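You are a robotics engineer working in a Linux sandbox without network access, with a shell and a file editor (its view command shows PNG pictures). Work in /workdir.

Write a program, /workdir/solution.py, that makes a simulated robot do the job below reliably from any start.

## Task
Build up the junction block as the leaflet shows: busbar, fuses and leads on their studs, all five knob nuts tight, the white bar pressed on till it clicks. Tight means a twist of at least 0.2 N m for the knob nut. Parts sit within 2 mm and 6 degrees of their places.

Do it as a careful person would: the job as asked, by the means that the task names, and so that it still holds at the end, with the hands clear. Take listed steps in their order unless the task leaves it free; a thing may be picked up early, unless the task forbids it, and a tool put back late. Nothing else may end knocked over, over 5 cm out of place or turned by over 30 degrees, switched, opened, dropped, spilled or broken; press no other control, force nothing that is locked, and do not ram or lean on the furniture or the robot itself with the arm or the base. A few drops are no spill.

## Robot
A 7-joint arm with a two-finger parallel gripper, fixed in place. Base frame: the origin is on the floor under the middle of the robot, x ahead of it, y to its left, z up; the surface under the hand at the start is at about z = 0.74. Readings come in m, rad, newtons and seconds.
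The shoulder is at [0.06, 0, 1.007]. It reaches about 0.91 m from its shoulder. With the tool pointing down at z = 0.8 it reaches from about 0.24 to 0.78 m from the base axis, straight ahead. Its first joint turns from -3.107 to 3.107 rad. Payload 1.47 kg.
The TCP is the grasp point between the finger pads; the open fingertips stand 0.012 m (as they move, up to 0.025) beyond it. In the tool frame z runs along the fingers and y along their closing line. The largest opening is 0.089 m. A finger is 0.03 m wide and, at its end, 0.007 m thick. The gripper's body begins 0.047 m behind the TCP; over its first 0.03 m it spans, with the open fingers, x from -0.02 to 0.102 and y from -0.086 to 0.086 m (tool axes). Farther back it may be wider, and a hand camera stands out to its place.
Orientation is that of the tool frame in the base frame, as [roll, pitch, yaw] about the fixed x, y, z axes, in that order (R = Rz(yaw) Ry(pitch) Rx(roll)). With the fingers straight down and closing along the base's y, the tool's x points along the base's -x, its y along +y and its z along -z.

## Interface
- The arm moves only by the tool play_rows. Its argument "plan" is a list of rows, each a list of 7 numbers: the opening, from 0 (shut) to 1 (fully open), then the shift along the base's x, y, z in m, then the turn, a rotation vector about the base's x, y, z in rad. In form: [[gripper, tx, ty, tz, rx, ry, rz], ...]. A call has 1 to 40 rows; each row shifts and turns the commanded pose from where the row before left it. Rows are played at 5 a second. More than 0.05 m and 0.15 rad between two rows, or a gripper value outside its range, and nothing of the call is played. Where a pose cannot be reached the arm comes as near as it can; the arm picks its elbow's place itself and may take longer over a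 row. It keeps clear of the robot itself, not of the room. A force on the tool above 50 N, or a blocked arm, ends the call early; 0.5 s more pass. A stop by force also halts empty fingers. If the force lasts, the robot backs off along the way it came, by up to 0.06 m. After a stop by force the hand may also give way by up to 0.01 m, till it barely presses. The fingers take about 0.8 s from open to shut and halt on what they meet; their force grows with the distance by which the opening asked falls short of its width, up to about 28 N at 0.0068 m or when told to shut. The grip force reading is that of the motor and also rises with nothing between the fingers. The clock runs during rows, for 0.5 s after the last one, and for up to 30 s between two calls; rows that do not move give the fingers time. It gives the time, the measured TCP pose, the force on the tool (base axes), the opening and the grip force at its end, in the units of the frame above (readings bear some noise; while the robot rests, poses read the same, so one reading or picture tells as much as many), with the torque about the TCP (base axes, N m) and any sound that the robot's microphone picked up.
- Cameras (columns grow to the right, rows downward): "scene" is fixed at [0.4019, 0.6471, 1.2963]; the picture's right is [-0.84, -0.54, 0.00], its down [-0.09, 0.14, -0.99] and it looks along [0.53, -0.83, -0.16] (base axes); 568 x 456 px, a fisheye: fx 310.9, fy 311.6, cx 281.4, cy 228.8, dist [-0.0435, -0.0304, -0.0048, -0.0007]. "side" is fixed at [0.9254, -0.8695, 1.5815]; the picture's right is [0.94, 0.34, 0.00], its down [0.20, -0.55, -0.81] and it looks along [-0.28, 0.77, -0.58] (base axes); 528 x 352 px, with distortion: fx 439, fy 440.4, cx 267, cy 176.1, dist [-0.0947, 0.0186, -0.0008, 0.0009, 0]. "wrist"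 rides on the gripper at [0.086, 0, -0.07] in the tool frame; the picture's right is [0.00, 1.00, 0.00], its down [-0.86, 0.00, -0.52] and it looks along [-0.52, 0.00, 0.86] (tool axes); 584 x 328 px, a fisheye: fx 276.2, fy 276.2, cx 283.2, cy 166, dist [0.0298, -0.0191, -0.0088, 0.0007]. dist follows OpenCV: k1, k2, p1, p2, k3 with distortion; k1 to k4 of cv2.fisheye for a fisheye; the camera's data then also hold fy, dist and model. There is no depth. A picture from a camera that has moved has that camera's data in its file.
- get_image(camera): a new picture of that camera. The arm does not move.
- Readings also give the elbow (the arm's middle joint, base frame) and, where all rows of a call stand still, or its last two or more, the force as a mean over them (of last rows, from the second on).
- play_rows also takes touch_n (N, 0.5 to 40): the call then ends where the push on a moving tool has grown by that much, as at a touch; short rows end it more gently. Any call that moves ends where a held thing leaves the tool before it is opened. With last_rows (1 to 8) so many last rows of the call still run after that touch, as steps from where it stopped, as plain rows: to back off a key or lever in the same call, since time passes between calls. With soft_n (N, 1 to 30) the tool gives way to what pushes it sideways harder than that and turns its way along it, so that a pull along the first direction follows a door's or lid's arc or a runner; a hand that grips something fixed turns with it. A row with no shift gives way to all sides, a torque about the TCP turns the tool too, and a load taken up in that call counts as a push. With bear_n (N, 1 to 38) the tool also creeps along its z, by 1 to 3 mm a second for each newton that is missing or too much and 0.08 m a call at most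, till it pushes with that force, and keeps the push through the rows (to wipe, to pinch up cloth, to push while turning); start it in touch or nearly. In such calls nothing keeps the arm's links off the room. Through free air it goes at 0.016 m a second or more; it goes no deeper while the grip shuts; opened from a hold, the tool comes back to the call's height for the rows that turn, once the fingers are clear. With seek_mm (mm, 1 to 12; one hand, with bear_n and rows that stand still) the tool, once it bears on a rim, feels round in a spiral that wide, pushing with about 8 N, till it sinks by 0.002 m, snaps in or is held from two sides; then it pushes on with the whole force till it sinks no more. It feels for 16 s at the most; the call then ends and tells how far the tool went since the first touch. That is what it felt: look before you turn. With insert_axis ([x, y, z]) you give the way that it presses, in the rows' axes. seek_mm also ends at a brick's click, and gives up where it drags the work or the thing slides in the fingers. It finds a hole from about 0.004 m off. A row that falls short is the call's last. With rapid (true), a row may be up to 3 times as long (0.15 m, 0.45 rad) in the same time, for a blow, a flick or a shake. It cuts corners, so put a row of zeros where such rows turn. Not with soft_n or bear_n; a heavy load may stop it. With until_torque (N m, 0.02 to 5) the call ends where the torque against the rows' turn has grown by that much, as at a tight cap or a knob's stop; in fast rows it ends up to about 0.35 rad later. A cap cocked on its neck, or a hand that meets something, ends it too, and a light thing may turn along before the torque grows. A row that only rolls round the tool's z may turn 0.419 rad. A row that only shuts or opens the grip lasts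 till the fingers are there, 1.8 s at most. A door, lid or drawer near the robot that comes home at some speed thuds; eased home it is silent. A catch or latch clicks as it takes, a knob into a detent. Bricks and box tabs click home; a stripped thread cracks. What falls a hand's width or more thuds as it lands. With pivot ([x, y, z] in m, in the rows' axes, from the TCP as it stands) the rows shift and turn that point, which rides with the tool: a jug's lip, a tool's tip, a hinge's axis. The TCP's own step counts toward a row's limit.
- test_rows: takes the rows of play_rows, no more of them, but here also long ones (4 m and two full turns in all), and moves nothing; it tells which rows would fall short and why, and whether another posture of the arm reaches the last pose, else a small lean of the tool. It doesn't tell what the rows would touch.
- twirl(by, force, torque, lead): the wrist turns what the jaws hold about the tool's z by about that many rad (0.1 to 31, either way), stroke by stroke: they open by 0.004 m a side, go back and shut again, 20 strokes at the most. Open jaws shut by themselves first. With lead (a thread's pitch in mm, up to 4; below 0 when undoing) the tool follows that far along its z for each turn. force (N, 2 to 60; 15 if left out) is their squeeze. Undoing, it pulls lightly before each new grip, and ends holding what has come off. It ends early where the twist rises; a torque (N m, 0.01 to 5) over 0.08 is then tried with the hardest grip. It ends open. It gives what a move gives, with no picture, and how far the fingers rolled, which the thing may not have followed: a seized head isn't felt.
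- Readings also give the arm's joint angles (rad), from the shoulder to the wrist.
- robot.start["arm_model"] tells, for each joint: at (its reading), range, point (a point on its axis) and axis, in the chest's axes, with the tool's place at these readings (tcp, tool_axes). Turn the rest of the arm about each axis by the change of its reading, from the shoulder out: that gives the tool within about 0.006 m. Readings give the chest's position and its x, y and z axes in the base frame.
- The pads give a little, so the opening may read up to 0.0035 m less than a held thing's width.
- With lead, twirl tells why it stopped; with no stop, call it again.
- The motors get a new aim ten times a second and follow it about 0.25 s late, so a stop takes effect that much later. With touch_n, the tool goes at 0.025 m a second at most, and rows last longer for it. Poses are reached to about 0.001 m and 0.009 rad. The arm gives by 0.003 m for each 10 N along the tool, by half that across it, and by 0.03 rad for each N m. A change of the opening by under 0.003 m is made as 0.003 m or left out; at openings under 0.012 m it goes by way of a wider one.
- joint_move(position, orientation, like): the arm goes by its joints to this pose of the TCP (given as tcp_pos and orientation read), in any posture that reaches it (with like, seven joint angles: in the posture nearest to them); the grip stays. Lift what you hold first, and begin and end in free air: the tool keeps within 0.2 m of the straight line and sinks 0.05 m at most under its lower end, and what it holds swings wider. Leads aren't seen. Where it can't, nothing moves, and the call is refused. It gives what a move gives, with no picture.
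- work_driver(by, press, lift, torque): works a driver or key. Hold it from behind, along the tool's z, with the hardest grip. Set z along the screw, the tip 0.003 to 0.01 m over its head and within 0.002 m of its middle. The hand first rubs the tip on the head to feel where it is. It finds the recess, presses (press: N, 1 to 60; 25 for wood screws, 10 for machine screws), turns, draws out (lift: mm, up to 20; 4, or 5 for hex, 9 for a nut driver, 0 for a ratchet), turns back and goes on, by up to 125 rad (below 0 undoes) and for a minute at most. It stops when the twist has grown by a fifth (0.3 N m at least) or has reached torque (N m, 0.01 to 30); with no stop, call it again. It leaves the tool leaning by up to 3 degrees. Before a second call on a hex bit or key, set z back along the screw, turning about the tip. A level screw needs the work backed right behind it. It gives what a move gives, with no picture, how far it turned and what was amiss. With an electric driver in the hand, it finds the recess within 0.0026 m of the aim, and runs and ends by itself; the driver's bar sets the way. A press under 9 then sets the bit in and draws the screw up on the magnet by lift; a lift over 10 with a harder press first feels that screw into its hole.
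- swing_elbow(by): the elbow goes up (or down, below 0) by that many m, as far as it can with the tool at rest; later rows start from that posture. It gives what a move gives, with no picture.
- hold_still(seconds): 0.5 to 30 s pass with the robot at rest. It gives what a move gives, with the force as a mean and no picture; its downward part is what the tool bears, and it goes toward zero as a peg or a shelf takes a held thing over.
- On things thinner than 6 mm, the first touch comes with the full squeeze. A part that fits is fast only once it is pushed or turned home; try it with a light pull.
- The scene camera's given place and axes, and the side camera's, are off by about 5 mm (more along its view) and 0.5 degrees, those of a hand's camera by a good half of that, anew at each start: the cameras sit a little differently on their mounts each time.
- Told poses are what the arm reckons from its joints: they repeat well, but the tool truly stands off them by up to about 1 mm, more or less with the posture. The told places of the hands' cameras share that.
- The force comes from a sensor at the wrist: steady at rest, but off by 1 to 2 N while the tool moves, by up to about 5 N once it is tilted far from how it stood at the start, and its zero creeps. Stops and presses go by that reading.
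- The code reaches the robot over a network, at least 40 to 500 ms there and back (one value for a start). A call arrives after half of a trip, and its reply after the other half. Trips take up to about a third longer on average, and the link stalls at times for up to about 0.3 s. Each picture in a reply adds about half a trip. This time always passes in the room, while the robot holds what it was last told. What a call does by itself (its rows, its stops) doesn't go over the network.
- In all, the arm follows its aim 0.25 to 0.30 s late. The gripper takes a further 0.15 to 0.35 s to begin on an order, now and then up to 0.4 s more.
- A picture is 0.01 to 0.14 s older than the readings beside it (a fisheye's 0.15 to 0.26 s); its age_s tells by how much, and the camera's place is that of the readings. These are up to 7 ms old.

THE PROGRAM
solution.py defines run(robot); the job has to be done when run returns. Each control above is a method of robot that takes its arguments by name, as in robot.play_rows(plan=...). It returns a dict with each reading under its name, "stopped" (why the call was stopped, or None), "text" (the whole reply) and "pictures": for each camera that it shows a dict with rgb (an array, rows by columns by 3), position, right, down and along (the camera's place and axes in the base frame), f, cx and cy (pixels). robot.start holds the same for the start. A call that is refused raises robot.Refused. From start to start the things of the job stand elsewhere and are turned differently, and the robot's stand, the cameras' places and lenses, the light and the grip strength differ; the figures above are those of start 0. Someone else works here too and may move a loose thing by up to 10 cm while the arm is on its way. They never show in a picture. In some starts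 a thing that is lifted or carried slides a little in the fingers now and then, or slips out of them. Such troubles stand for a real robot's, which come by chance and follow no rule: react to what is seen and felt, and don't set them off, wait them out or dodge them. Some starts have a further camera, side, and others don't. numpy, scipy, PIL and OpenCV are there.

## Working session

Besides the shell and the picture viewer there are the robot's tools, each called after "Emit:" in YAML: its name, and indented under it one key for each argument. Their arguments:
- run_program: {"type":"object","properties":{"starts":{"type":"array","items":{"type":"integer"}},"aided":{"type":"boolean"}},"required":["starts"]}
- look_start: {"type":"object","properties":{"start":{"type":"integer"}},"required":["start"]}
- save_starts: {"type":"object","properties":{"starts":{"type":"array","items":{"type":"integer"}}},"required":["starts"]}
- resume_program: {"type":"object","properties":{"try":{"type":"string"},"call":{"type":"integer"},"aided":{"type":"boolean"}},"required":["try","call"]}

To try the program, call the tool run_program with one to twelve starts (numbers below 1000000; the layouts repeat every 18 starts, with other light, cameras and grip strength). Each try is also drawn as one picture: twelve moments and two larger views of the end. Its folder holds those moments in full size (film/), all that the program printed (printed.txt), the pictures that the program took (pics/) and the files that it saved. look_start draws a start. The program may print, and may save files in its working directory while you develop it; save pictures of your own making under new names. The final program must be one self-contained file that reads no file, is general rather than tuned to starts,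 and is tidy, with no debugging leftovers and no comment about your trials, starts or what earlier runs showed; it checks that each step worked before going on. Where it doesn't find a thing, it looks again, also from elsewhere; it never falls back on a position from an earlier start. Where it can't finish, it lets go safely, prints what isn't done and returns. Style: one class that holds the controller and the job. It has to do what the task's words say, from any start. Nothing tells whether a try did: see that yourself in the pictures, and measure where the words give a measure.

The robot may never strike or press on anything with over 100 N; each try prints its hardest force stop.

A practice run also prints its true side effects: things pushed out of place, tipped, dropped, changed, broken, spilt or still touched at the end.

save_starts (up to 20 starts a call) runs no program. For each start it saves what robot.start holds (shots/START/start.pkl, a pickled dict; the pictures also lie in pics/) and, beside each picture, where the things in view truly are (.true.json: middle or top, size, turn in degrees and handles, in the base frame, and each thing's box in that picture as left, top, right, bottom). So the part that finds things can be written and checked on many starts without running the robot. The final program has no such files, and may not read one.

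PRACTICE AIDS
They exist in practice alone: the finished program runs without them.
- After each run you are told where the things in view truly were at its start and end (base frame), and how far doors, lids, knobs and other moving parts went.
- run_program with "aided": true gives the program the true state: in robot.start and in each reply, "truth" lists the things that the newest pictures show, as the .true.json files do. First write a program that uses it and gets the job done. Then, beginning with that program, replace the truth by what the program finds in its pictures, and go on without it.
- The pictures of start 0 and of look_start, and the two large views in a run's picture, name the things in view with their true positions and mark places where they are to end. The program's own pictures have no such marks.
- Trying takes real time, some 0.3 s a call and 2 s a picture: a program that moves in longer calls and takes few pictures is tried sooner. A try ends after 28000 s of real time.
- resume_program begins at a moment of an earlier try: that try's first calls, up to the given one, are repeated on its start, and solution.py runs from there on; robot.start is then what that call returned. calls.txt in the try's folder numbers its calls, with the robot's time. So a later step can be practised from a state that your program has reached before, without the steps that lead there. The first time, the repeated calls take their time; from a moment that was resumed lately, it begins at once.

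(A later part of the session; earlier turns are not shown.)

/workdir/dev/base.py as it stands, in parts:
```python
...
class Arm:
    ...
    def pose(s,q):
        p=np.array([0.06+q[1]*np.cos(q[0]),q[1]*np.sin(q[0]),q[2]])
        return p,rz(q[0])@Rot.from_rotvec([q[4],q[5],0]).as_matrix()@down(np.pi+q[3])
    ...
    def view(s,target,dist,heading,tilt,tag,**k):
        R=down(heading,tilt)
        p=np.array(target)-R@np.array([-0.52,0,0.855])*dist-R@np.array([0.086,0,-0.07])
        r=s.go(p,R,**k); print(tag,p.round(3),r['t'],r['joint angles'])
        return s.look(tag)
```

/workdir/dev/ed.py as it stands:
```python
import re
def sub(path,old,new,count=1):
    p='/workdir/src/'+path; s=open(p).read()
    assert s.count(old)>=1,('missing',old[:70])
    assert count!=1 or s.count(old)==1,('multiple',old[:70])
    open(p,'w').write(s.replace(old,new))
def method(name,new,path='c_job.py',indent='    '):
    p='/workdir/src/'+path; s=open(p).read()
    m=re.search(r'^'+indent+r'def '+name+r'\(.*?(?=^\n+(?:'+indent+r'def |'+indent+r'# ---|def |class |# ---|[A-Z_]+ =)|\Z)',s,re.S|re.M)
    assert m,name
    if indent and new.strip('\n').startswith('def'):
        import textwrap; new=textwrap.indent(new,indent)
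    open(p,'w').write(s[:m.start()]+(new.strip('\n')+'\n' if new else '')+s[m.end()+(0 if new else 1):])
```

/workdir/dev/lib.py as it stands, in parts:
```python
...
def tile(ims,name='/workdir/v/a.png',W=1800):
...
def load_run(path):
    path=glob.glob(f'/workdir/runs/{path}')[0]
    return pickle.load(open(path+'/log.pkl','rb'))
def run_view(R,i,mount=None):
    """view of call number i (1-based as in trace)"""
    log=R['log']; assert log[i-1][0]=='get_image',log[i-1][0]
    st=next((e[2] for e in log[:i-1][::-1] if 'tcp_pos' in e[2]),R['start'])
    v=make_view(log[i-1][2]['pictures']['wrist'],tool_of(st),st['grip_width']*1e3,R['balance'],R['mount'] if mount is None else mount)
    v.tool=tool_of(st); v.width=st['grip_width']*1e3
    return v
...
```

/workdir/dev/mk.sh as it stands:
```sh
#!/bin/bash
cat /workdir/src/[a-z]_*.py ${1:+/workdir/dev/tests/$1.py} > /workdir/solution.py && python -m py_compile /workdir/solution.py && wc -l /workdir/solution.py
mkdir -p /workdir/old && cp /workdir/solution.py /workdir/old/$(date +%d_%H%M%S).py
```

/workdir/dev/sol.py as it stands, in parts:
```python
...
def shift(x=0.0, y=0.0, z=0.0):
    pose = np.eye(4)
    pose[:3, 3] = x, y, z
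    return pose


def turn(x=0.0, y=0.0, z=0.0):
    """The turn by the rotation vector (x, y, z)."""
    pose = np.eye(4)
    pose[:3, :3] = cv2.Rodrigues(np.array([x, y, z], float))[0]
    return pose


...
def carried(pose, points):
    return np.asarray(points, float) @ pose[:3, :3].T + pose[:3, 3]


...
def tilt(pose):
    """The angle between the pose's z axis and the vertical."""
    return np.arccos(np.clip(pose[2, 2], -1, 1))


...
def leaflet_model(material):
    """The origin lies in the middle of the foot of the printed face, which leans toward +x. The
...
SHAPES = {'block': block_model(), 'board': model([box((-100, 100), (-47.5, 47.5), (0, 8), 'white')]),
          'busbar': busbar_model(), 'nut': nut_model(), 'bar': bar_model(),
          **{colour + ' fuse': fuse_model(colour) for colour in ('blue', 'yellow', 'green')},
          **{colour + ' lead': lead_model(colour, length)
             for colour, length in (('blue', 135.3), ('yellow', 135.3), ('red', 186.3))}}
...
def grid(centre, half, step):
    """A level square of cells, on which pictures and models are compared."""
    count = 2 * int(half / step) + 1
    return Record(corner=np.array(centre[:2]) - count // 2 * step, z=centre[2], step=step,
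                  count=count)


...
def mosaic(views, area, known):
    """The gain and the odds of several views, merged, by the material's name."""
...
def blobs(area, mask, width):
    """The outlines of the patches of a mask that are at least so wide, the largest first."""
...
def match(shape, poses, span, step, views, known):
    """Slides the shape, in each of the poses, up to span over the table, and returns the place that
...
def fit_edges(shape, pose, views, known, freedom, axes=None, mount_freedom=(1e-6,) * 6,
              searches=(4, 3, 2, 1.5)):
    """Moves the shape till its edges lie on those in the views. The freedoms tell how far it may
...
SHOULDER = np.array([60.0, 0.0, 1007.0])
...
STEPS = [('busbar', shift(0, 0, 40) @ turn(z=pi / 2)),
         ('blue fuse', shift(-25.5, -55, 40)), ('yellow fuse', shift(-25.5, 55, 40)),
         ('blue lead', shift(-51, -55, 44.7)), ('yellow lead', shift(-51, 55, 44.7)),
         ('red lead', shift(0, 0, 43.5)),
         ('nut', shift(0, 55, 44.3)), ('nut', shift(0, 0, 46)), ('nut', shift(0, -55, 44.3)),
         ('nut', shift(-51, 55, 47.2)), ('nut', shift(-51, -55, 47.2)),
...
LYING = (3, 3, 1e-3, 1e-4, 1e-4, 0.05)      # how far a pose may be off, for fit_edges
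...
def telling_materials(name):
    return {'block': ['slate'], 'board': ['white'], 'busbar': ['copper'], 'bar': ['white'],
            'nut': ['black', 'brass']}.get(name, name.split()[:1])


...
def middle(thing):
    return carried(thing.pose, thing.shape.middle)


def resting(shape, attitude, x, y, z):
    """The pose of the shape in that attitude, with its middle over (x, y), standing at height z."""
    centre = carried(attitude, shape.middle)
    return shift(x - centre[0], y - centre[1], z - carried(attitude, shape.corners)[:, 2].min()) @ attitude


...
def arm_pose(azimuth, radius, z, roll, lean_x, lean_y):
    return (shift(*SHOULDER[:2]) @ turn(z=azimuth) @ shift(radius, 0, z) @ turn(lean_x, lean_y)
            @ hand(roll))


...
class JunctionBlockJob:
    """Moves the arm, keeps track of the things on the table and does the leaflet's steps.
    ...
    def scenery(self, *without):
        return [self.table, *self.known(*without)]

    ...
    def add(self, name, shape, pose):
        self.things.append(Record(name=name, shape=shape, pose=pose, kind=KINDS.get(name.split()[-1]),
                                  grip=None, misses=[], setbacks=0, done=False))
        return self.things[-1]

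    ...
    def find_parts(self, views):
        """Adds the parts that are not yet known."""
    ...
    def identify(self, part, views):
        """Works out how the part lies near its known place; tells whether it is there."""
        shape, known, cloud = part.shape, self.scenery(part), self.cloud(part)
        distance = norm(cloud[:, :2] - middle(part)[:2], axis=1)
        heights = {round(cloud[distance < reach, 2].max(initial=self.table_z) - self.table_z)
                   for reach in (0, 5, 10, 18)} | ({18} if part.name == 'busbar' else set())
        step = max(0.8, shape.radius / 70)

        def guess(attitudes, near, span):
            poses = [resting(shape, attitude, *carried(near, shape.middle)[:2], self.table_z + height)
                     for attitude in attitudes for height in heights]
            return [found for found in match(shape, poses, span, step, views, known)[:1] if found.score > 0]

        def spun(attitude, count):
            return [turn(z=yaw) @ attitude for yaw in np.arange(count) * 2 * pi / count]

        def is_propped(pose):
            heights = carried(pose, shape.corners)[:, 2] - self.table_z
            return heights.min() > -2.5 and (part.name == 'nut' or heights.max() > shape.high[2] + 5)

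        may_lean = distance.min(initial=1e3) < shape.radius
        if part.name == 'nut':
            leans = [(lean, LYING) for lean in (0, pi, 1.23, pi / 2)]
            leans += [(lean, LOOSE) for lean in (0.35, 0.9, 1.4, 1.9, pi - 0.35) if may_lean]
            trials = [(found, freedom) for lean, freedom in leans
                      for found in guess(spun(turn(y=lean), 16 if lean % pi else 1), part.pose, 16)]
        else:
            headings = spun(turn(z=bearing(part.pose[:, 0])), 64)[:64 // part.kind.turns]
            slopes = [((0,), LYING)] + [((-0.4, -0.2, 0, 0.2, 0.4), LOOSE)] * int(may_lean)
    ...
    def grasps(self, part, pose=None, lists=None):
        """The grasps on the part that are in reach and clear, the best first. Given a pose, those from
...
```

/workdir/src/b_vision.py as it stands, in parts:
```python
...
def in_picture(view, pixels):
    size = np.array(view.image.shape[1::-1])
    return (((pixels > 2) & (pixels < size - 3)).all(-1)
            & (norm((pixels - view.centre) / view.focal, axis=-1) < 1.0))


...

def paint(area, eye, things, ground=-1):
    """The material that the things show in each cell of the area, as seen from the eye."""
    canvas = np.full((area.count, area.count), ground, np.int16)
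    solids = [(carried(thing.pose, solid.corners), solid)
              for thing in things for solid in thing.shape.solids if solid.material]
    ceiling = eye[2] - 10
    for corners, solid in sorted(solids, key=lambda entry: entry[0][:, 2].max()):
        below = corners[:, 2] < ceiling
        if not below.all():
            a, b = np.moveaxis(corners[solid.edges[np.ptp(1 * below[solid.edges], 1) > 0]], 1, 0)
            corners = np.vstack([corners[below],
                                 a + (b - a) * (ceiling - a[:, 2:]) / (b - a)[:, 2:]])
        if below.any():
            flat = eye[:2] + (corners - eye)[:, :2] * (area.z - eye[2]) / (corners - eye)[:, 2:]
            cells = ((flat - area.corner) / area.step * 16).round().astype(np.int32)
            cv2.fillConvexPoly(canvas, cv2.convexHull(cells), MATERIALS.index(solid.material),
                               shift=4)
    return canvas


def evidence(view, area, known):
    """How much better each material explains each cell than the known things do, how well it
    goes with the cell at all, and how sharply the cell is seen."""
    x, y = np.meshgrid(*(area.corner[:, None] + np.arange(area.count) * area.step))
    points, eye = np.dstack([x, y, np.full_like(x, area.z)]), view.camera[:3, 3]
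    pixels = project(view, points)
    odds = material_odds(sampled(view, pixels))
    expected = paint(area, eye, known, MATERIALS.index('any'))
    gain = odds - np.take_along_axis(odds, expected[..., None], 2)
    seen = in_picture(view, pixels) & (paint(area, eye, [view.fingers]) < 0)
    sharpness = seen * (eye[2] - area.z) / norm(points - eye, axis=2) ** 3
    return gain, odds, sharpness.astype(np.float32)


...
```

View /workdir/v/a.png

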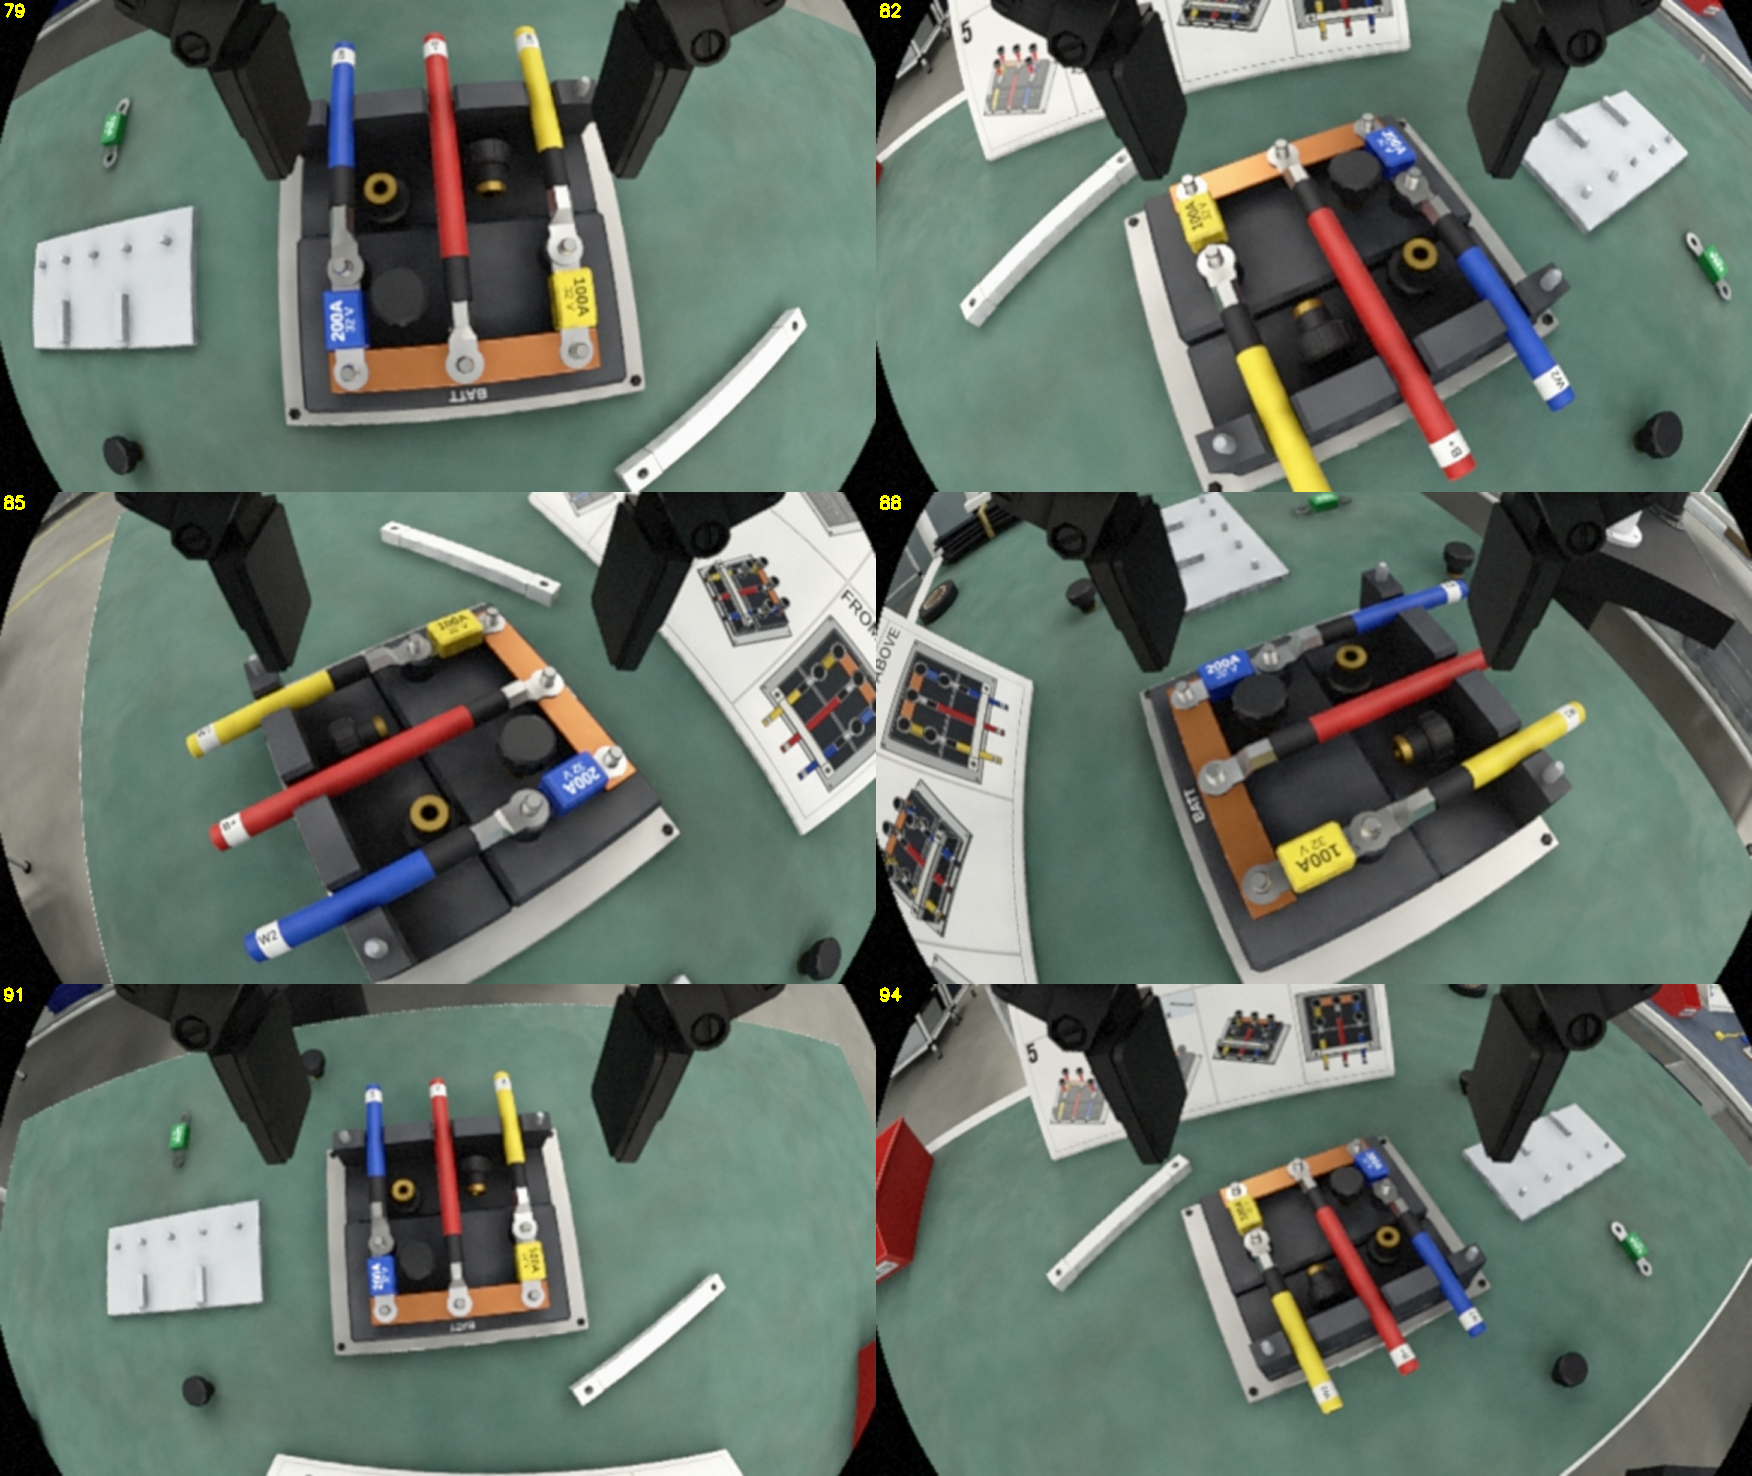

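```bash
cd /workdir && cat dev/t6.py; grep -n -e PRINT -e identify runs/032_start52/trace.txt | cut -c1-220 | sed -n 6,20p; cat dev/mock.py | head -120
```

```text
from lib import *
def stub(n):
    st=pickle.load(open(f'/workdir/shots/{n%18}/start.pkl','rb'))
    return JunctionBlockJob(Record(start=st))
def compare(J,n):
    out=[]
    for t in truths(n):
        nm=t['name']; key={'copper busbar':'busbar','knob nut':'nut','white clamp bar':'bar','nut board':'board'}.get(nm,' '.join(nm.split()[::2]))
        c=[th for th in J.things if th.name==key]
        if not c: out.append(f'MISSING {key}'); continue
        d=min(norm(middle(th)[:2]-np.array(t['centre'][:2])*1e3) for th in c)
        if d>3.5: out.append(f'{key} {d:.1f}')
    return out
if __name__=='__main__':
  ims=[]
  for n in map(int,sys.argv[1:]):
    V,L=survey(n); J=stub(n); t=time.time(); J.read_table(V); t1=time.time(); J.find_parts(V)
    print(n,'%.1f %.1f'%(t1-t,time.time()-t1),'block',J.block.pose[:2,3],np.degrees(bearing(J.block.pose[:,0])).round(1),len(J.things),sum(t.name=='clutter' for t in J.things),compare(J,n))
    pickle.dump((J.table,J.things),open(f'/workdir/v/world{n}.pkl','wb'))
    v=min(V,key=lambda v:norm(project(v,J.block.pose[:3,3])-[283,120])); ims.append(label(overlay(v,J.things,sc=1.5,crop=False,known=J.things),n))
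  tile(ims)
34:#151 t=248 identify blue lead at [142.1 615.3 746.5] yaw -126 tilt 0.1 list 0 sup 0.55 right 0.87 news 0.81 [(0, 2.42), (119, 2.19), (119, 2.17)] TRUE [-0.1  0.7 -0.5] tilt 0
41:#173 t=285 identify yellow lead at [309.1 662.8 746.5] yaw 95 tilt 0.1 list 0 sup 0.54 right 0.84 news 0.77 [(0, 2.38), (179, 2.21), (119, 2.21)] TRUE [-0.1 -0.8 -0.5] tilt 0
46:#181 PRINT yellow lead: a move ended early (stopped in row 5: the held thing left the tool; the commanded pose is now the measured one)
47:#189 t=309 identify yellow lead at [308.2 665.6 746.5] yaw 103 tilt 0.1 list 0 sup 0.57 right 0.85 news 0.79 [(0, 2.44), (119, 2.26), (179, 2.25)] TRUE [ 0.8 -0.6 -0.5] tilt 0
52:#208 t=340 identify yellow lead at [331.1 559.  746.5] yaw 78 tilt 0.1 list -0 sup 0.63 right 0.86 news 0.78 [(0, 2.49), (119, 2.32), (179, 2.3)] TRUE [-0.1  0.  -0.5] tilt 0
59:#230 t=372 identify red lead at [190.  508.3 746.5] yaw -129 tilt 0.1 list 0 sup 0.67 right 0.84 news 0.77 [(0, 2.52), (119, 2.34), (119, 2.32)] TRUE [-0.   0.7 -0.5] tilt 0
68:#253 t=417 identify nut at [553.1 475.2 753.8] yaw 0 tilt 0.0 list 0 sup 0.31 right 0.94 news 0.89 [(0, 2.24), (70, 1.61), (90, 1.59)] TRUE [ 0.9 -0.2  0.2] tilt 0
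84:#309 t=545 identify nut at [631.7 404.6 753.7] yaw -0 tilt 0.0 list -0 sup 0.37 right 0.96 news 0.94 [(0, 2.31), (90, 1.71), (70, 1.58)] TRUE [ 1.3 -0.6  0.3] tilt 0
100:#365 t=666 identify nut at [683.9 261.7 753.7] yaw 1 tilt 0.0 list -0 sup 0.43 right 0.93 news 0.86 [(0, 2.29), (70, 1.69), (89, 1.66)] TRUE [ 1.1 -0.7  0.3] tilt 0
116:#421 t=791 identify nut at [573.4  28.6 753.8] yaw 0 tilt 0.0 list -0 sup 0.39 right 0.92 news 0.86 [(0, 2.26), (70, 1.7), (89, 1.66)] TRUE [ 0.6 -1.6  0.2] tilt 0
134:#518 PRINT nut: it was not found
135:#526 t=967 identify nut at [577.1 363.1 764.7] yaw 0 tilt 0.0 list 0 sup 0.39 right 0.92 news 0.60 [(0, 2.23), (50, 2.06), (24, 2.02)] TRUE [ 0.9 -2.1 -2.7] tilt 0
140:#545 t=996 identify nut at [470.7 152.1 753.8] yaw 0 tilt 0.0 list -0 sup 0.43 right 0.91 news 0.83 [(0, 2.27), (70, 1.76), (89, 1.71)] TRUE [ 0.3 -0.1  0.2] tilt 0
158:#606 t=1117 identify bar at [228.8 405.6 747. ] yaw 75 tilt 0.0 list 0 sup 0.53 right 0.90 news 0.87 [(0, 2.44), (89, 2.33)] TRUE [0.2 0.4 0. ] tilt 0
167:#629 PRINT The junction block is built up.
"""Kinematic stand-in: perfect sight, no physics. Finds planning dead ends."""
import sys; sys.path.insert(0,'/workdir/dev')
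from lib import *
import copy
sol.trace=lambda *a:None
sol.fit_edges=lambda shape,pose,*a,**k: Record(pose=pose,mount=np.eye(4),support=1.)
sol.match=lambda shape,poses,*a,**k:[Record(pose=poses[0],right=1,news=1,score=1)]
BARE=model(leaflet_model('any').solids,6.).skin
class Rob:
    Refused=type('Refused',(Exception,),{})
    def test_rows(s,plan): 
        assert len(plan)<=40,len(plan)
        return {}
class Mock(JunctionBlockJob):
    def __init__(s,table,things,rng,drop=0.):
        s.robot=Rob(); s.tool=s.aim=arm_pose(0,440,1070,0,0,0); s.width=s.opening=FULL_OPENING
        s.reply={'joint angles':[0]*7,'stopped':None,'text':''}; s.mount=np.eye(4)
        st=pickle.load(open('/workdir/shots/0/start.pkl','rb')); s.camera_on_tool=JunctionBlockJob(Record(start=st)).camera_on_tool
        s.table_z=740.; s.table=table; s.things=[]; s.held=None; s.to_do=list(STEPS); s.rng=rng; s.events=[]; s.drop=drop; s.target=None; s.near={}; s.rows_n=0; s.picks=0
        for t in things:
            a=s.add(t.name,leaflet_model('any') if t.name=='leaflet' else SHAPES.get(t.name,t.shape),t.pose.copy())
            if t.name=='block': s.block=a
    def look(s): return None
    def check_grip(s,v): pass
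    def fit_grip(s,view,fr,move=None): return Record(pose=s.tool@s.held.grip,support=1)
    def identify(s,part,views):
        s.target=part
        if len(views)<2: s.events.append(f'{part.name}: {len(views)} views')
        return True
    def play(s,poses,still=0,**o):
        cloud={n:np.vstack([carried(t.pose,BARE if t.name=='leaflet' else t.shape.skin) for t in s.known(s.held,s.target) if (t.name=='leaflet')==(n=='leaflet') and t.name!='board']) for n in ('leaflet','rest')}
        for p in poses:
            s.rows_n+=1
            r=s.rows([s.aim,p])[0]; assert norm(r[1:4])<=0.05 and (norm(r[4:])<=0.15 or (norm(r[4:])<=0.419 and abs(np.dot(r[4:],p[:3,2]))/norm(r[4:])>.999)),r
            if norm(wrist(p)-SHOULDER)>647.3: s.reply['text']='out of reach'; s.tool=s.aim; s.events.append('out of reach'); return False
            s.aim=s.tool=p
            for n,c in cloud.items():
                if n=='leaflet' or s.rows_n%3==0:
                    g=s.clearance(p,max(s.opening,s.width),c)
                    if g<s.near.get(n,(99,))[0]: s.near[n]=(round(float(g),1),s.to_do[0][0] if s.to_do else '',sys._getframe(1).f_code.co_name,sys._getframe(2).f_code.co_name)
        s.reply['text']=''
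        if s.opening>0 or not s.held and sys._getframe(1).f_code.co_name=='glide': s.width=s.opening
        return True
    def lower(s,goal,beyond,touch): return JunctionBlockJob.lower(s,goal,0,touch)
    def grasps(s,part,pose=None,lists=None):
        for g in JunctionBlockJob.grasps(s,part,pose,lists):
            if lists is None: s.last=g
            yield g
    def set_opening(s,o):
        s.opening=min(o,FULL_OPENING); s.width=s.opening or getattr(s,'last',Record(width=0)).width
    def roll_upright(s,part):
        if not JunctionBlockJob.roll_upright(s,part): return False
        s.events.append('roll'); part.pose=resting(part.shape,turn(z=bearing(part.pose[:,0])),*middle(part)[:2],740); return True
    def drag_out(s,part):
        p=part.pose; JunctionBlockJob.drag_out(s,part); s.events.append(f'drag {part.name} {norm(p-part.pose):.0f}')
    def bear(s,f,r): return 'snap'
    def start_thread(s):
        a=s.aim; assert s.play(s.stroke(a,STROKE)); return True
    def screw_down(s,place):
        nut=s.held; s.held=None; s.set_opening(40); a=shift(z=place[2,3]-(s.aim@nut.grip)[2,3])@s.aim
        s.play([a]+[a@turn(z=-k*STROKE/12) for k in range(1,13)]); nut.pose=place; s.rise(40)
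    def press_home(s,place):
        JunctionBlockJob.press_home(s,place)
    def is_seated(s,part,place): return True
    def pick(s,part):
        s.picks+=1; JunctionBlockJob.pick(s,part)
        if s.rng.random()<s.drop:
            s.held=None; s.width=0; s.scatter(part,True); raise RuntimeError('dropped')
    def scatter(s,part,tumble):
        cloud=s.cloud(part)
        for k in range(200):
            c=middle(part)[:2]+s.rng.uniform(-70,70,2)
            if part.name=='nut': att=turn(y=s.rng.choice([0,pi,1.23]))
            else: att=turn(x=s.rng.choice(part.kind.lists) if tumble else 0)
            pose=resting(part.shape,turn(z=s.rng.uniform(0,2*pi))@att,*c,740)
            sk=carried(pose,part.shape.skin)[::5]
            from scipy.spatial import cKDTree
            if cKDTree(cloud[:,:2]).query(sk[:,:2])[0].min()>2 and norm(c-SHOULDER[:2])<840 and (abs(carried(inv(s.table.pose),sk))[:,:2]<s.table.shape.high[:2]).all(): part.pose=pose; return
    def release(s):
        part=s.held; JunctionBlockJob.release(s)
        if part and lowest(part)<745:
            p=part.pose; c=middle(part)
            if part.name=='nut':
                t=tilt(p); t=0 if t<.55 else pi if t>2.4 else 1.23; att=turn(z=bearing(p[:,2]))@turn(y=t)
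            else:
                l=list_angle(p); L=np.array(tuple(part.kind.lists)+((-pi/2,pi) if part.name=='bar' else ())); l=L[abs(wrapped(L-l)).argmin()]
                att=turn(z=bearing(p[:,0]))@turn(x=l if part.name!='bar' else l%pi)
            part.pose=resting(part.shape,att,*c[:2],740)
def world(n):
    table,things=pickle.load(open(f'/workdir/v/world{n+18}.pkl','rb'))
    if n==16: things.append(Record(name='nut',shape=SHAPES['nut'],pose=shift(578,361,748)))
    for t in truths(n+18):
        if t['name']=='knob nut':
            c=np.array(t['centre'])*1e3; th=min((x for x in things if x.name=='nut'),key=lambda x:norm(middle(x)-c))
            th.pose=resting(SHAPES['nut'],turn(z=1.+n)@turn(y=np.radians(t['tilt'])),*c[:2],740+(8 if c[2]>759 else 0))
    b=[t for t in things if t.name=='block'][0]
    if n==5: b.pose=shift(745.3,149.7,740)
    if n==3: b.pose=shift(598,-456,740)@turn(z=-pi/4)
    if n==4:
        R=load_run('024_start40')['state']; b.pose=R['block'].pose; things=[t for t in things if t.name!='leaflet']+[t for t in R['things'] if t.name=='leaflet']
    return table,things
if __name__=='__main__':
    drop=float(sys.argv[1])
    for n in map(int,sys.argv[2:]):
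        J=Mock(*world(n%18),np.random.default_rng(n),drop); out=[]; sol.print=lambda *a:out.append(' '.join(a)); t=time.time()
        J.take_stock=lambda:None
        J.run()
        import collections
        print(n,'OK' if not J.to_do else 'FAIL','picks',J.picks,J.near,dict(collections.Counter([o for o in out if 'built' not in o and 'dropped' not in o]+J.events)),'%.0fs'%(time.time()-t),flush=True)
        if J.to_do: pickle.dump((J.table,J.things),open(f'/workdir/v/fail{n}.pkl','wb'))
```

```bash
cd /workdir/dev && cat >> lib.py <<'E'
def job_of(R,done_only=False):
    J=JunctionBlockJob(Record(start=R['start'])); S=R['state']
    J.table,J.mount,J.balance,J.table_z=S['table'],S['mount'],S['balance'],S['table_z']
    for t in S['things']:
        a=J.add(t.name,leaflet_model('any') if t.name=='leaflet' else SHAPES.get(t.name,t.shape),t.pose.copy()); a.done=t.done
        if t.name=='block': J.block=a
    return J
def tr(tag,*a):
    if tag=='identify':
        b=a[1]; print('  identify',a[0],None if b is None else (carried(b.pose,SHAPES[a[0]].middle).round(1),'tilt %.0f sup %.2f right %.2f news %.2f'%(np.degrees(tilt(b.pose)),b.support,b.fill.right,b.fill.news)),[(int(np.degrees(tilt(f.pose))),round(float(f.pose[2,3])),round(float(f.support),2),round(float(f.merit),2)) for f in sorted(a[2],key=lambda f:-f.merit)][:4])
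sol.trace=tr
E
cat > t32.py <<'E'
from lib import *
R=load_run('033_start55'); J=job_of(R)
V=[run_view(R,i) for i in (79,82,85,88)]; W=[run_view(R,i) for i in (91,94,97)]
nuts=[t for t in J.things if t.name=='nut']
J.things=[t for t in J.things if all(t is not n for n in nuts[1:4])]
true=np.array([[518,-275,784],[474,-240,776],[508,-192,775]])-[1,-1,2.4]
for c in true:
    print('true',c)
    for vs in (V[:2],V[2:],V):
        p=J.add('nut',SHAPES['nut'],shift(c[0]+5,c[1]-4,J.table_z)); t=time.time()
        print(J.identify(p,vs),round(time.time()-t,1)); J.things.pop()
ims=[]
for vs in (V,W):
  for z in (10,35):
    area=grid((*carried(J.block.pose,(-60,0,0))[:2],J.table_z+z),160,2); g=mosaic(vs,area,J.scenery())[0]
    im=np.dstack([g['black'].clip(0),g['brass'].clip(0),g['brass'].clip(0)])*255
    ims.append(cv2.resize(im.astype(np.uint8),None,fx=2.7,fy=2.7,interpolation=0))
tile(ims)
E
python t32.py
```

```text
true [ 517.  -274.   781.6]
  identify nut (array([ 517.3, -275. ,  783.5]), 'tilt 13 sup 0.28 right 0.99 news 0.07') [(13, 770, 0.28, 1.95), (0, 768, 0.32, 1.82), (52, 773, 0.17, 1.65), (80, 779, 0.12, 1.04)]
False 1.3
  identify nut (array([ 515.8, -274.6,  781.4]), 'tilt 0 sup 0.39 right 0.96 news 0.06') [(0, 768, 0.39, 2.23), (14, 770, 0.38, 2.1), (42, 773, 0.26, 1.68), (82, 779, 0.11, 0.75)]
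False 1.3
  identify nut (array([ 515.6, -276.3,  782.9]), 'tilt 13 sup 0.27 right 0.97 news 0.06') [(13, 770, 0.27, 1.95), (0, 768, 0.28, 1.92), (70, 775, 0.12, 0.98), (81, 780, 0.12, 0.94)]
False 2.5
true [ 473.  -239.   773.6]
  identify nut (array([ 472.1, -244. ,  776.7]), 'tilt 163 sup 0.25 right 0.92 news 0.30') [(162, 790, 0.25, 2.09), (179, 786, 0.22, 1.85), (106, 780, 0.12, 1.41), (90, 772, 0.09, 1.2)]
True 1.7
  identify nut (array([ 474.2, -241.9,  776.2]), 'tilt 164 sup 0.36 right 0.92 news 0.28') [(164, 789, 0.36, 2.18), (179, 786, 0.27, 1.73), (102, 778, 0.19, 1.13), (90, 772, 0.17, 0.94)]
True 1.7
  identify nut (array([ 472.9, -243. ,  776.7]), 'tilt 159 sup 0.29 right 0.92 news 0.27') [(158, 790, 0.29, 2.13), (179, 786, 0.19, 1.74), (113, 781, 0.12, 1.27), (89, 772, 0.08, 0.96)]
True 3.0
true [ 507.  -191.   772.6]
  identify nut (array([ 508.4, -193.3,  777. ]), 'tilt 111 sup 0.21 right 0.91 news 0.04') [(111, 782, 0.21, 2.07), (25, 764, 0.14, 1.53), (89, 772, 0.16, 1.37), (84, 770, 0.19, 1.17)]
False 1.4
  identify nut (array([ 511.8, -185.6,  772. ]), 'tilt 90 sup 0.11 right 0.92 news 0.03') [(90, 772, 0.11, 1.75), (70, 766, 0.14, 1.66), (20, 761, 0.11, 1.42), (78, 766, 0.15, 1.27)]
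False 1.4
  identify nut (array([ 509.1, -188.5,  772.1]), 'tilt 90 sup 0.19 right 0.88 news 0.01') [(89, 772, 0.19, 1.43), (81, 770, 0.18, 1.25), (70, 766, 0.1, 0.95), (105, 776, 0.14, 0.8)]
False 2.7
```

View /workdir/v/a.png

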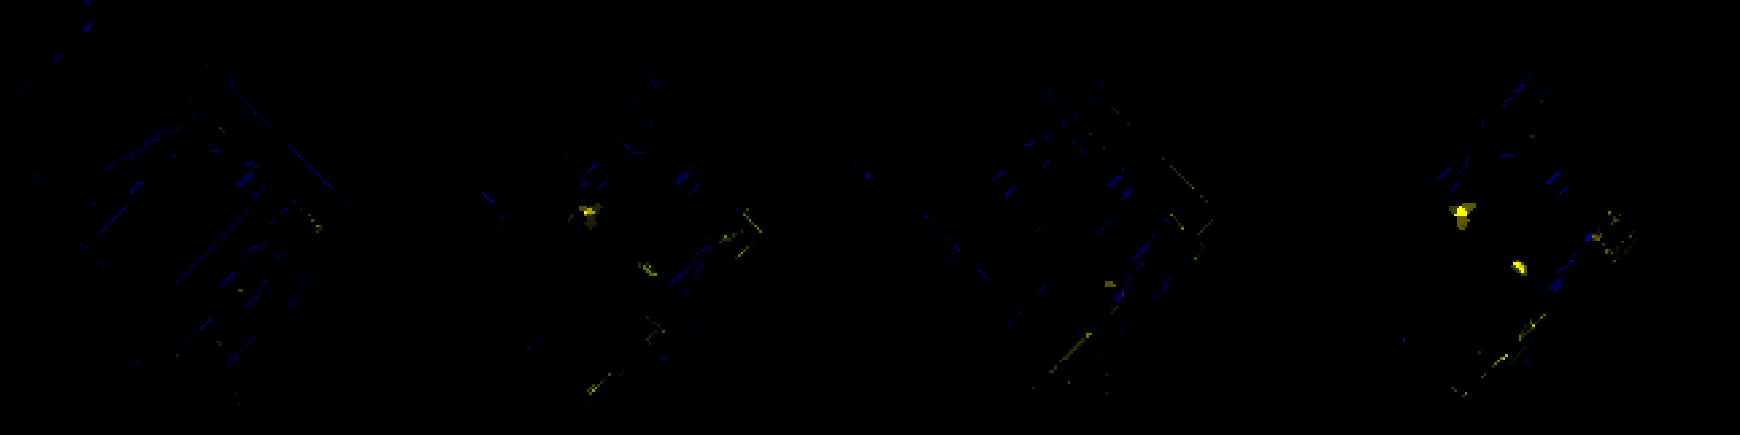

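```bash
cd /workdir/dev && cat > t33.py <<'E'
from lib import *
R=load_run('033_start55'); J=job_of(R); J.aim=arm_pose(0,440,1070,0,0,0)
J.things=[t for t in J.things if t.name!='nut']
rng=np.random.default_rng(0)
for nn in (0,3):
  for k in range(nn): J.add('nut',SHAPES['nut'],J.block.pose@STEPS[6+k][1]).done=True
  cloud=J.cloud(); tree=cKDTree(cloud)
  for lean in (0,pi,1.23):
    res={}
    n=0
    while n<40:
        x,y=rng.uniform(-128,20),rng.uniform(-80,80); z=30 if x>-73 else 20.6
        pose=J.block.pose@resting(SHAPES['nut'],turn(z=rng.uniform(0,7))@turn(y=lean),x,y,z)
        sk=carried(pose,SHAPES['nut'].skin); sk=sk[sk[:,2]>J.table_z+z+4]
        if tree.query(sk)[0].min()<2.2: continue
        n+=1
        p=J.add('nut',SHAPES['nut'],pose)
        ok=any(J.grasps(p)); J.things.pop()
        res.setdefault('deck' if z==30 else 'trough',[]).append(ok)
    print(nn,lean,{k:f'{sum(v)}/{len(v)}' for k,v in res.items()})
E
python t33.py
```

```text
Still running in the background as job /tmp/bash_jobs.1000/a49e82ca1dbc (pid 7078).
```

```bash
kill -- -$(cat /tmp/bash_jobs.1000/a49e82ca1dbc/pid); cd /workdir/dev && sed -i 's/    while n<40:/    for it in range(3000):\n        if n>=24: break/; s/    print(nn,lean,\(.*\))$/    print(nn,lean,\1,flush=True)/' t33.py && OMP_NUM_THREADS=1 timeout 500 python t33.py
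```

```text
0 0 {'trough': '2/9', 'deck': '15/15'}
0 3.141592653589793 {'deck': '14/14', 'trough': '6/10'}
0 1.23 {'deck': '0/6', 'trough': '0/18'}
3 0 {'trough': '6/10', 'deck': '12/14'}
```

```bash
cd /workdir/dev && cat bench.py | head -60 && cat > e5.py <<'E'
from ed import *
sub('b_vision.py',"""    seen = in_picture(view, pixels) & (paint(area, eye, [view.fingers]) < 0)
""","""    seen = in_picture(view, pixels) & (paint(area, eye, [view.fingers, *known], floor=area.z) < 0)
""")
sub('b_vision.py','''def paint(area, eye, things, ground=-1):
    """The material that the things show in each cell of the area, as seen from the eye."""''','''def paint(area, eye, things, ground=-1, floor=0.0):
    """The material that the things' solids above the floor show in each cell, seen from the eye."""''')
sub('b_vision.py',"        if below.any():","        if below.any() and corners[:, 2].min() > floor:")
E
grep -n "def evidence" -A14 ../src/b_vision.py | tail -5
```

```text
"""identify() on recorded views, against the truth."""
from lib import *
from t6 import stub
def cases(runs,want):
    for p in runs:
        R=pickle.load(open(p+'/log.pkl','rb')); L=R['log']; S=R['state']
        for t in R['trace']:
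            if t[1]!='identify' or want not in t[2]: continue
            idx=[i for i in range(t[0],max(t[0]-9,0),-1) if L[i-1][0]=='get_image'][:2]
            truth=L[idx[0]-1][2].get('truth') or []
            words=t[2].replace('bar','clamp').replace('busclamp','busbar').split()
            c=carried(t[3],SHAPES[t[2]].middle)
            cand=[x for x in truth if all(w in x['name'] for w in words) and 'board' not in x['name']]
            if not cand: continue
            J=stub(0); J.table=S['table']; J.table_z=S['table_z']; J.things=[x for x in S['things'] if x.name in('block','leaflet','board','clutter')]; J.block=S['block']
            part=J.add(t[2],SHAPES[t[2]],shift(2,-2)@t[3])
            yield p[-7:]+f' #{t[0]}',J,part,[run_view(R,i) for i in idx],min(cand,key=lambda x:norm(1e3*np.array(x['centre'])-c))
if __name__=='__main__':
    got={}
    sol.trace=lambda tag,name,best,fits,J: got.update(best=best,fits=fits)
    E=[]
    for name,J,part,views,tr in cases(sorted(sum([glob.glob('/workdir/runs/'+a) for a in sys.argv[2:]],[])),sys.argv[1]):
        ok=J.identify(part,views); b=got['best']
        if b is None: print(name,'none'); continue
        e=(1e3*np.array(tr['centre'])-carried(b.pose,part.shape.middle))@turn(z=bearing(b.pose[:,0]))[:3,:3]
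        other=[f.merit for f in got['fits'] if norm((f.pose-b.pose)[2,:3])>.6]
        E.append([*e,b.merit-max(other,default=0),b.support])
        if abs(e).max()>1.6 or E[-1][3]<.12 or not ok or abs(np.degrees(tilt(b.pose))-tr['tilt'])>10 or tr['tilt']>10 and 'lead' in part.name: print(name,part.name,ok,'err',e.round(1),'tilt %.0f/%d margin %.2f sup %.2f'%(np.degrees(tilt(b.pose)),tr['tilt'],E[-1][3],b.support))
    E=np.array(E); print(len(E),'mean',E.mean(0),'sd',E.std(0),'min margin',E[:,3].min().round(2))
73-    sharpness = seen * (eye[2] - area.z) / norm(points - eye, axis=2) ** 3
74-    return gain, odds, sharpness.astype(np.float32)
75-
76-
77-def mosaic(views, area, known):
```

```bash
cd /workdir/dev && rm e5.py && cat > e6.py <<'E'
from ed import *
method('search','''
def supports(self, name, spot, without):
    """The heights at which a part may lie at the spot: on the table or on what stands there."""
    heights = {0, 18} if name == 'busbar' else {0}
    for thing in self.known(without):
        for solid in thing.shape.solids:
            corners = np.float32(carried(thing.pose, solid.corners))
            outline = cv2.convexHull(corners[:, :2].copy())
            if solid.material and cv2.pointPolygonTest(outline, tuple(spot[:2].tolist()), True) > -18:
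                heights.add(round(corners[:, 2].max() - self.table_z))
    return [self.table_z + height for height in heights if height < 62]

def search(self, name, shape, views, area, gain, width, without=None):
    """The best place for the shape among the unexplained patches of its material, or None."""
    known, results = self.scenery(without), []
    attitudes = [turn(z=yaw) for yaw in np.linspace(0, 2 * pi, 72, endpoint=False)]
    if name == 'nut':
        attitudes = [np.eye(4), turn(x=pi)]
    mask = sum(gain[material].clip(0) for material in telling_materials(name)) > 0.35
    for outline in blobs(area, mask, width)[:10]:
        centre, sides, _ = cv2.minAreaRect(outline)
        if max(sides) > 0.4 * shape.radius and norm(centre - SHOULDER[:2]) < 930:
            heights = self.supports(name, np.array(centre), without)
            poses = [resting(shape, attitude, *centre, z) for attitude in attitudes for z in heights]
            step = max(1.5, shape.radius / 40)
            results += match(shape, poses, 25 + 0.3 * shape.radius, step, views, known)[:1]
    results = [result for result in results if result.news > 0.3 and result.right > 0.55]
    if not results:
        return None
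    best = max(results, key=lambda result: result.news + result.right)
    return fit_edges(shape, best.pose, views, known[1:], LYING, searches=(3, 2, 1.5)).pose
''')
sub('c_job.py',"""        shape, known, cloud = part.shape, self.scenery(part), self.cloud(part)
        distance = norm(cloud[:, :2] - middle(part)[:2], axis=1)
        heights = {round(cloud[distance < reach, 2].max(initial=self.table_z) - self.table_z)
                   for reach in (0, 5, 10, 18)} | ({18} if part.name == 'busbar' else set())
""","""        shape, known = part.shape, self.scenery(part)
        heights = self.supports(part.name, middle(part), part)
""")
sub('c_job.py',"""[:2], self.table_z + height)
                     for attitude in attitudes for height in heights]""","""[:2], z)
                     for attitude in attitudes for z in heights]""")
sub('c_job.py',"may_lean = distance.min(initial=1e3) < shape.radius","may_lean = norm((self.cloud(part) - middle(part))[:, :2], axis=1).min() < shape.radius")
E
cp ../src/c_job.py ../old/c_job_before_supports.py; python e6.py && cat > t34.py <<'E'
from lib import *
import sol
for run in sys.argv[1:]:
    R=load_run(run); J=job_of(R)
    idx=[i+1 for i,e in enumerate(R['log'][:36]) if e[0]=='get_image']
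    V=[run_view(R,i) for i in idx]
    J.things=[t for t in J.things if t.name in('block','leaflet','board','clutter')]
    t=time.time(); J.find_parts(V)
    T={}
    for i in idx:
        for x in R['log'][i-1][2].get('truth') or []: T[(x['name'],tuple(np.round(x['centre'],2)))]=x
    out=[]
    for x in T.values():
        nm=x['name']; key={'copper busbar':'busbar','knob nut':'nut','white clamp bar':'bar','nut board':'board'}.get(nm,' '.join(nm.split()[::2]))
        c=[th for th in J.things if th.name==key]
        if key in SHAPES:
            d=min((middle(th)-np.array(x['centre'])*1e3 for th in c),key=norm,default=np.full(3,999))
            if norm(d)>4 and key!='board': out.append((key,d.round(1).tolist(),x['centre'],x.get('tilt')))
    print(run,len(J.things),'%.1fs'%(time.time()-t),out,flush=True)
E
OMP_NUM_THREADS=1 timeout 550 python t34.py 032_start52 032_start50 032_start51 032_start62 032_start58 024_start44 024_start36
```

```text
032_start52 19 17.1s []
032_start50 19 17.6s []
032_start51 19 15.4s []
032_start62 19 19.7s [('nut', [-1.6, -3.1, -3.3], [0.473, -0.346, 0.757], 158)]
032_start58 19 17.6s []
024_start44 19 22.9s []
024_start36 19 21.4s []
```

```bash
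cd /workdir/dev && (OMP_NUM_THREADS=1 timeout 560 python bench.py nut '032_*' '024_*' > /tmp/b1.txt 2>&1 &  OMP_NUM_THREADS=1 timeout 560 python bench.py bar '032_*' '024_*' > /tmp/b2.txt 2>&1; OMP_NUM_THREADS=1 timeout 400 python bench.py fuse '032_*' >> /tmp/b2.txt 2>&1; wait); cat /tmp/b1.txt /tmp/b2.txt | cut -c1-160
```

```text
start39 #218 nut True err [ 0.1 -1.9  0.3] tilt 0/0 margin 0.59 sup 0.42
start39 #294 nut True err [ 0.5 -1.8  0.3] tilt 0/0 margin 0.58 sup 0.40
start39 #447 nut True err [ 0.5 -2.2  0.3] tilt 0/0 margin 0.53 sup 0.43
start41 #529 nut True err [-1.  -1.7  0.3] tilt 0/0 margin 0.50 sup 0.41
start44 #113 nut True err [-2.  -0.  -0.5] tilt 0/0 margin 0.44 sup 0.29
start44 #237 nut True err [-2.7 -1.1 -0.4] tilt 0/0 margin 0.27 sup 0.25
start44 #243 nut False err [-2.3 -0.6 -0.4] tilt 0/0 margin 0.24 sup 0.23
start44 #258 nut True err [-2.6 -0.5 -0.5] tilt 0/0 margin 0.23 sup 0.26
start44 #434 nut True err [-2.4 -0.7 -0.5] tilt 0/0 margin 0.52 sup 0.32
start44 #568 nut True err [-1.1  1.1 -2.4] tilt 159/158 margin 0.60 sup 0.38
start44 #574 nut True err [-0.8  0.8 -2.2] tilt 159/158 margin 0.55 sup 0.36
start44 #589 nut True err [-1.1  0.3 -2.3] tilt 160/158 margin 0.63 sup 0.39
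start44 #616 nut True err [-1.   1.3 -1.8] tilt 156/158 margin 0.42 sup 0.38
start44 #645 nut True err [-0.5 -0.6 -2.5] tilt 160/158 margin 0.55 sup 0.40
start44 #651 nut True err [-0.6 -0.4 -2.9] tilt 160/158 margin 0.66 sup 0.41
start44 #666 nut True err [-0.6 -0.5 -2.7] tilt 160/158 margin 0.57 sup 0.38
start44 #725 nut True err [-0.5  1.  -2.3] tilt 157/158 margin 0.30 sup 0.33
start44 #774 nut True err [-0.6  1.6 -2.3] tilt 156/158 margin 0.35 sup 0.36
start44 #803 nut True err [-0.4  0.1 -3.4] tilt 163/158 margin 0.54 sup 0.36
start44 #809 nut True err [-0.5 -0.5 -2.7] tilt 160/158 margin 0.61 sup 0.37
start44 #824 nut True err [-0.5  1.7 -2. ] tilt 156/158 margin 0.36 sup 0.34
start44 #851 nut True err [-0.3 -0.6 -2.2] tilt 160/158 margin 0.56 sup 0.37
start44 #881 nut True err [-0.4  0.  -3.5] tilt 162/158 margin 0.54 sup 0.38
start44 #887 nut True err [-0.3 -0.3 -2.7] tilt 159/158 margin 0.64 sup 0.39
start44 #902 nut True err [-0.4 -0.2 -2.5] tilt 160/158 margin 0.54 sup 0.39
start44 #929 nut True err [-0.6 -0.4 -3. ] tilt 160/158 margin 0.61 sup 0.38
start44 #959 nut True err [-0.7  0.9 -1.9] tilt 157/158 margin 0.39 sup 0.37
start44 #965 nut True err [-0.6  1.1 -2.5] tilt 158/158 margin 0.43 sup 0.39
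start44 #980 nut True err [-0.4 -0.4 -2.5] tilt 160/158 margin 0.58 sup 0.39
start44 #1008 nut True err [-0.6  1.2 -2.3] tilt 157/158 margin 0.38 sup 0.36
start44 #1047 nut True err [ 0.8 -1.8 -1.1] tilt 90/90 margin 0.65 sup 0.26
start44 #1066 nut True err [-0.2 -1.9 -0.5] tilt 0/0 margin 0.57 sup 0.35
start49 #467 nut False err [0.1 0.2 2.7] tilt 180/165 margin 0.16 sup 0.18
start52 #421 nut True err [ 0.6 -1.6  0.2] tilt 0/0 margin 0.56 sup 0.39
start55 #199 nut True err [1.7 0.2 2.7] tilt 0/0 margin 0.44 sup 0.40
start55 #250 nut True err [ 1.1 -0.4  2.7] tilt 0/0 margin 0.57 sup 0.42
start55 #306 nut True err [ 0.9 -2.   2.6] tilt 0/0 margin 0.65 sup 0.37
start55 #361 nut True err [ 0.6 -0.7  2.7] tilt 0/0 margin 0.59 sup 0.43
start55 #412 nut True err [ 1.1 -1.7  2.6] tilt 0/0 margin 0.63 sup 0.33
start55 #434 nut True err [ 0.5 -2.2  2.6] tilt 0/0 margin 0.57 sup 0.44
156 mean [-0.17 -0.29  0.04  0.62  0.41] sd [0.8  0.78 1.19 0.24 0.08] min margin 0.16
start42 #494 bar True err [1.6 0.  0.6] tilt 0/0 margin 0.13 sup 0.67
start44 #45 busbar True err [-1.8 -0.4 -1.2] tilt 0/0 margin 2.35 sup 0.51
start44 #1136 bar True err [-2.   0.7 -0.7] tilt 0/0 margin 0.20 sup 0.66
start52 #606 bar True err [ 0.4 -0.1  0. ] tilt 0/0 margin 0.09 sup 0.53
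start53 #495 bar True err [0.4 1.4 0.3] tilt 0/0 margin 0.11 sup 0.61
start55 #45 busbar True err [-0.7 -2.   1.9] tilt 0/0 margin 2.48 sup 0.62
start55 #490 bar True err [ 1.5 -0.7  2.4] tilt 0/0 margin 0.27 sup 0.64
start58 #566 bar True err [ 0.9 -0.2  0.4] tilt 0/0 margin 0.06 sup 0.61
41 mean [-0.16 -0.1   0.03  1.25  0.69] sd [0.76 0.71 0.61 1.15 0.07] min margin 0.06
start50 #83 blue fuse True err [-1.7  0.   0.6] tilt 0/0 margin 0.59 sup 0.63
start55 #67 blue fuse True err [ 0.7 -2.7  2.6] tilt 0/0 margin 0.58 sup 0.62
start55 #91 yellow fuse True err [-0.2 -1.4  2.6] tilt 0/0 margin 0.38 sup 0.51
18 mean [-0.29 -0.2   0.67  0.53  0.6 ] sd [0.65 0.93 0.71 0.11 0.07] min margin 0.38
```

```bash
cd /workdir && dev/mk.sh
```

```text
1583 /workdir/solution.py
```

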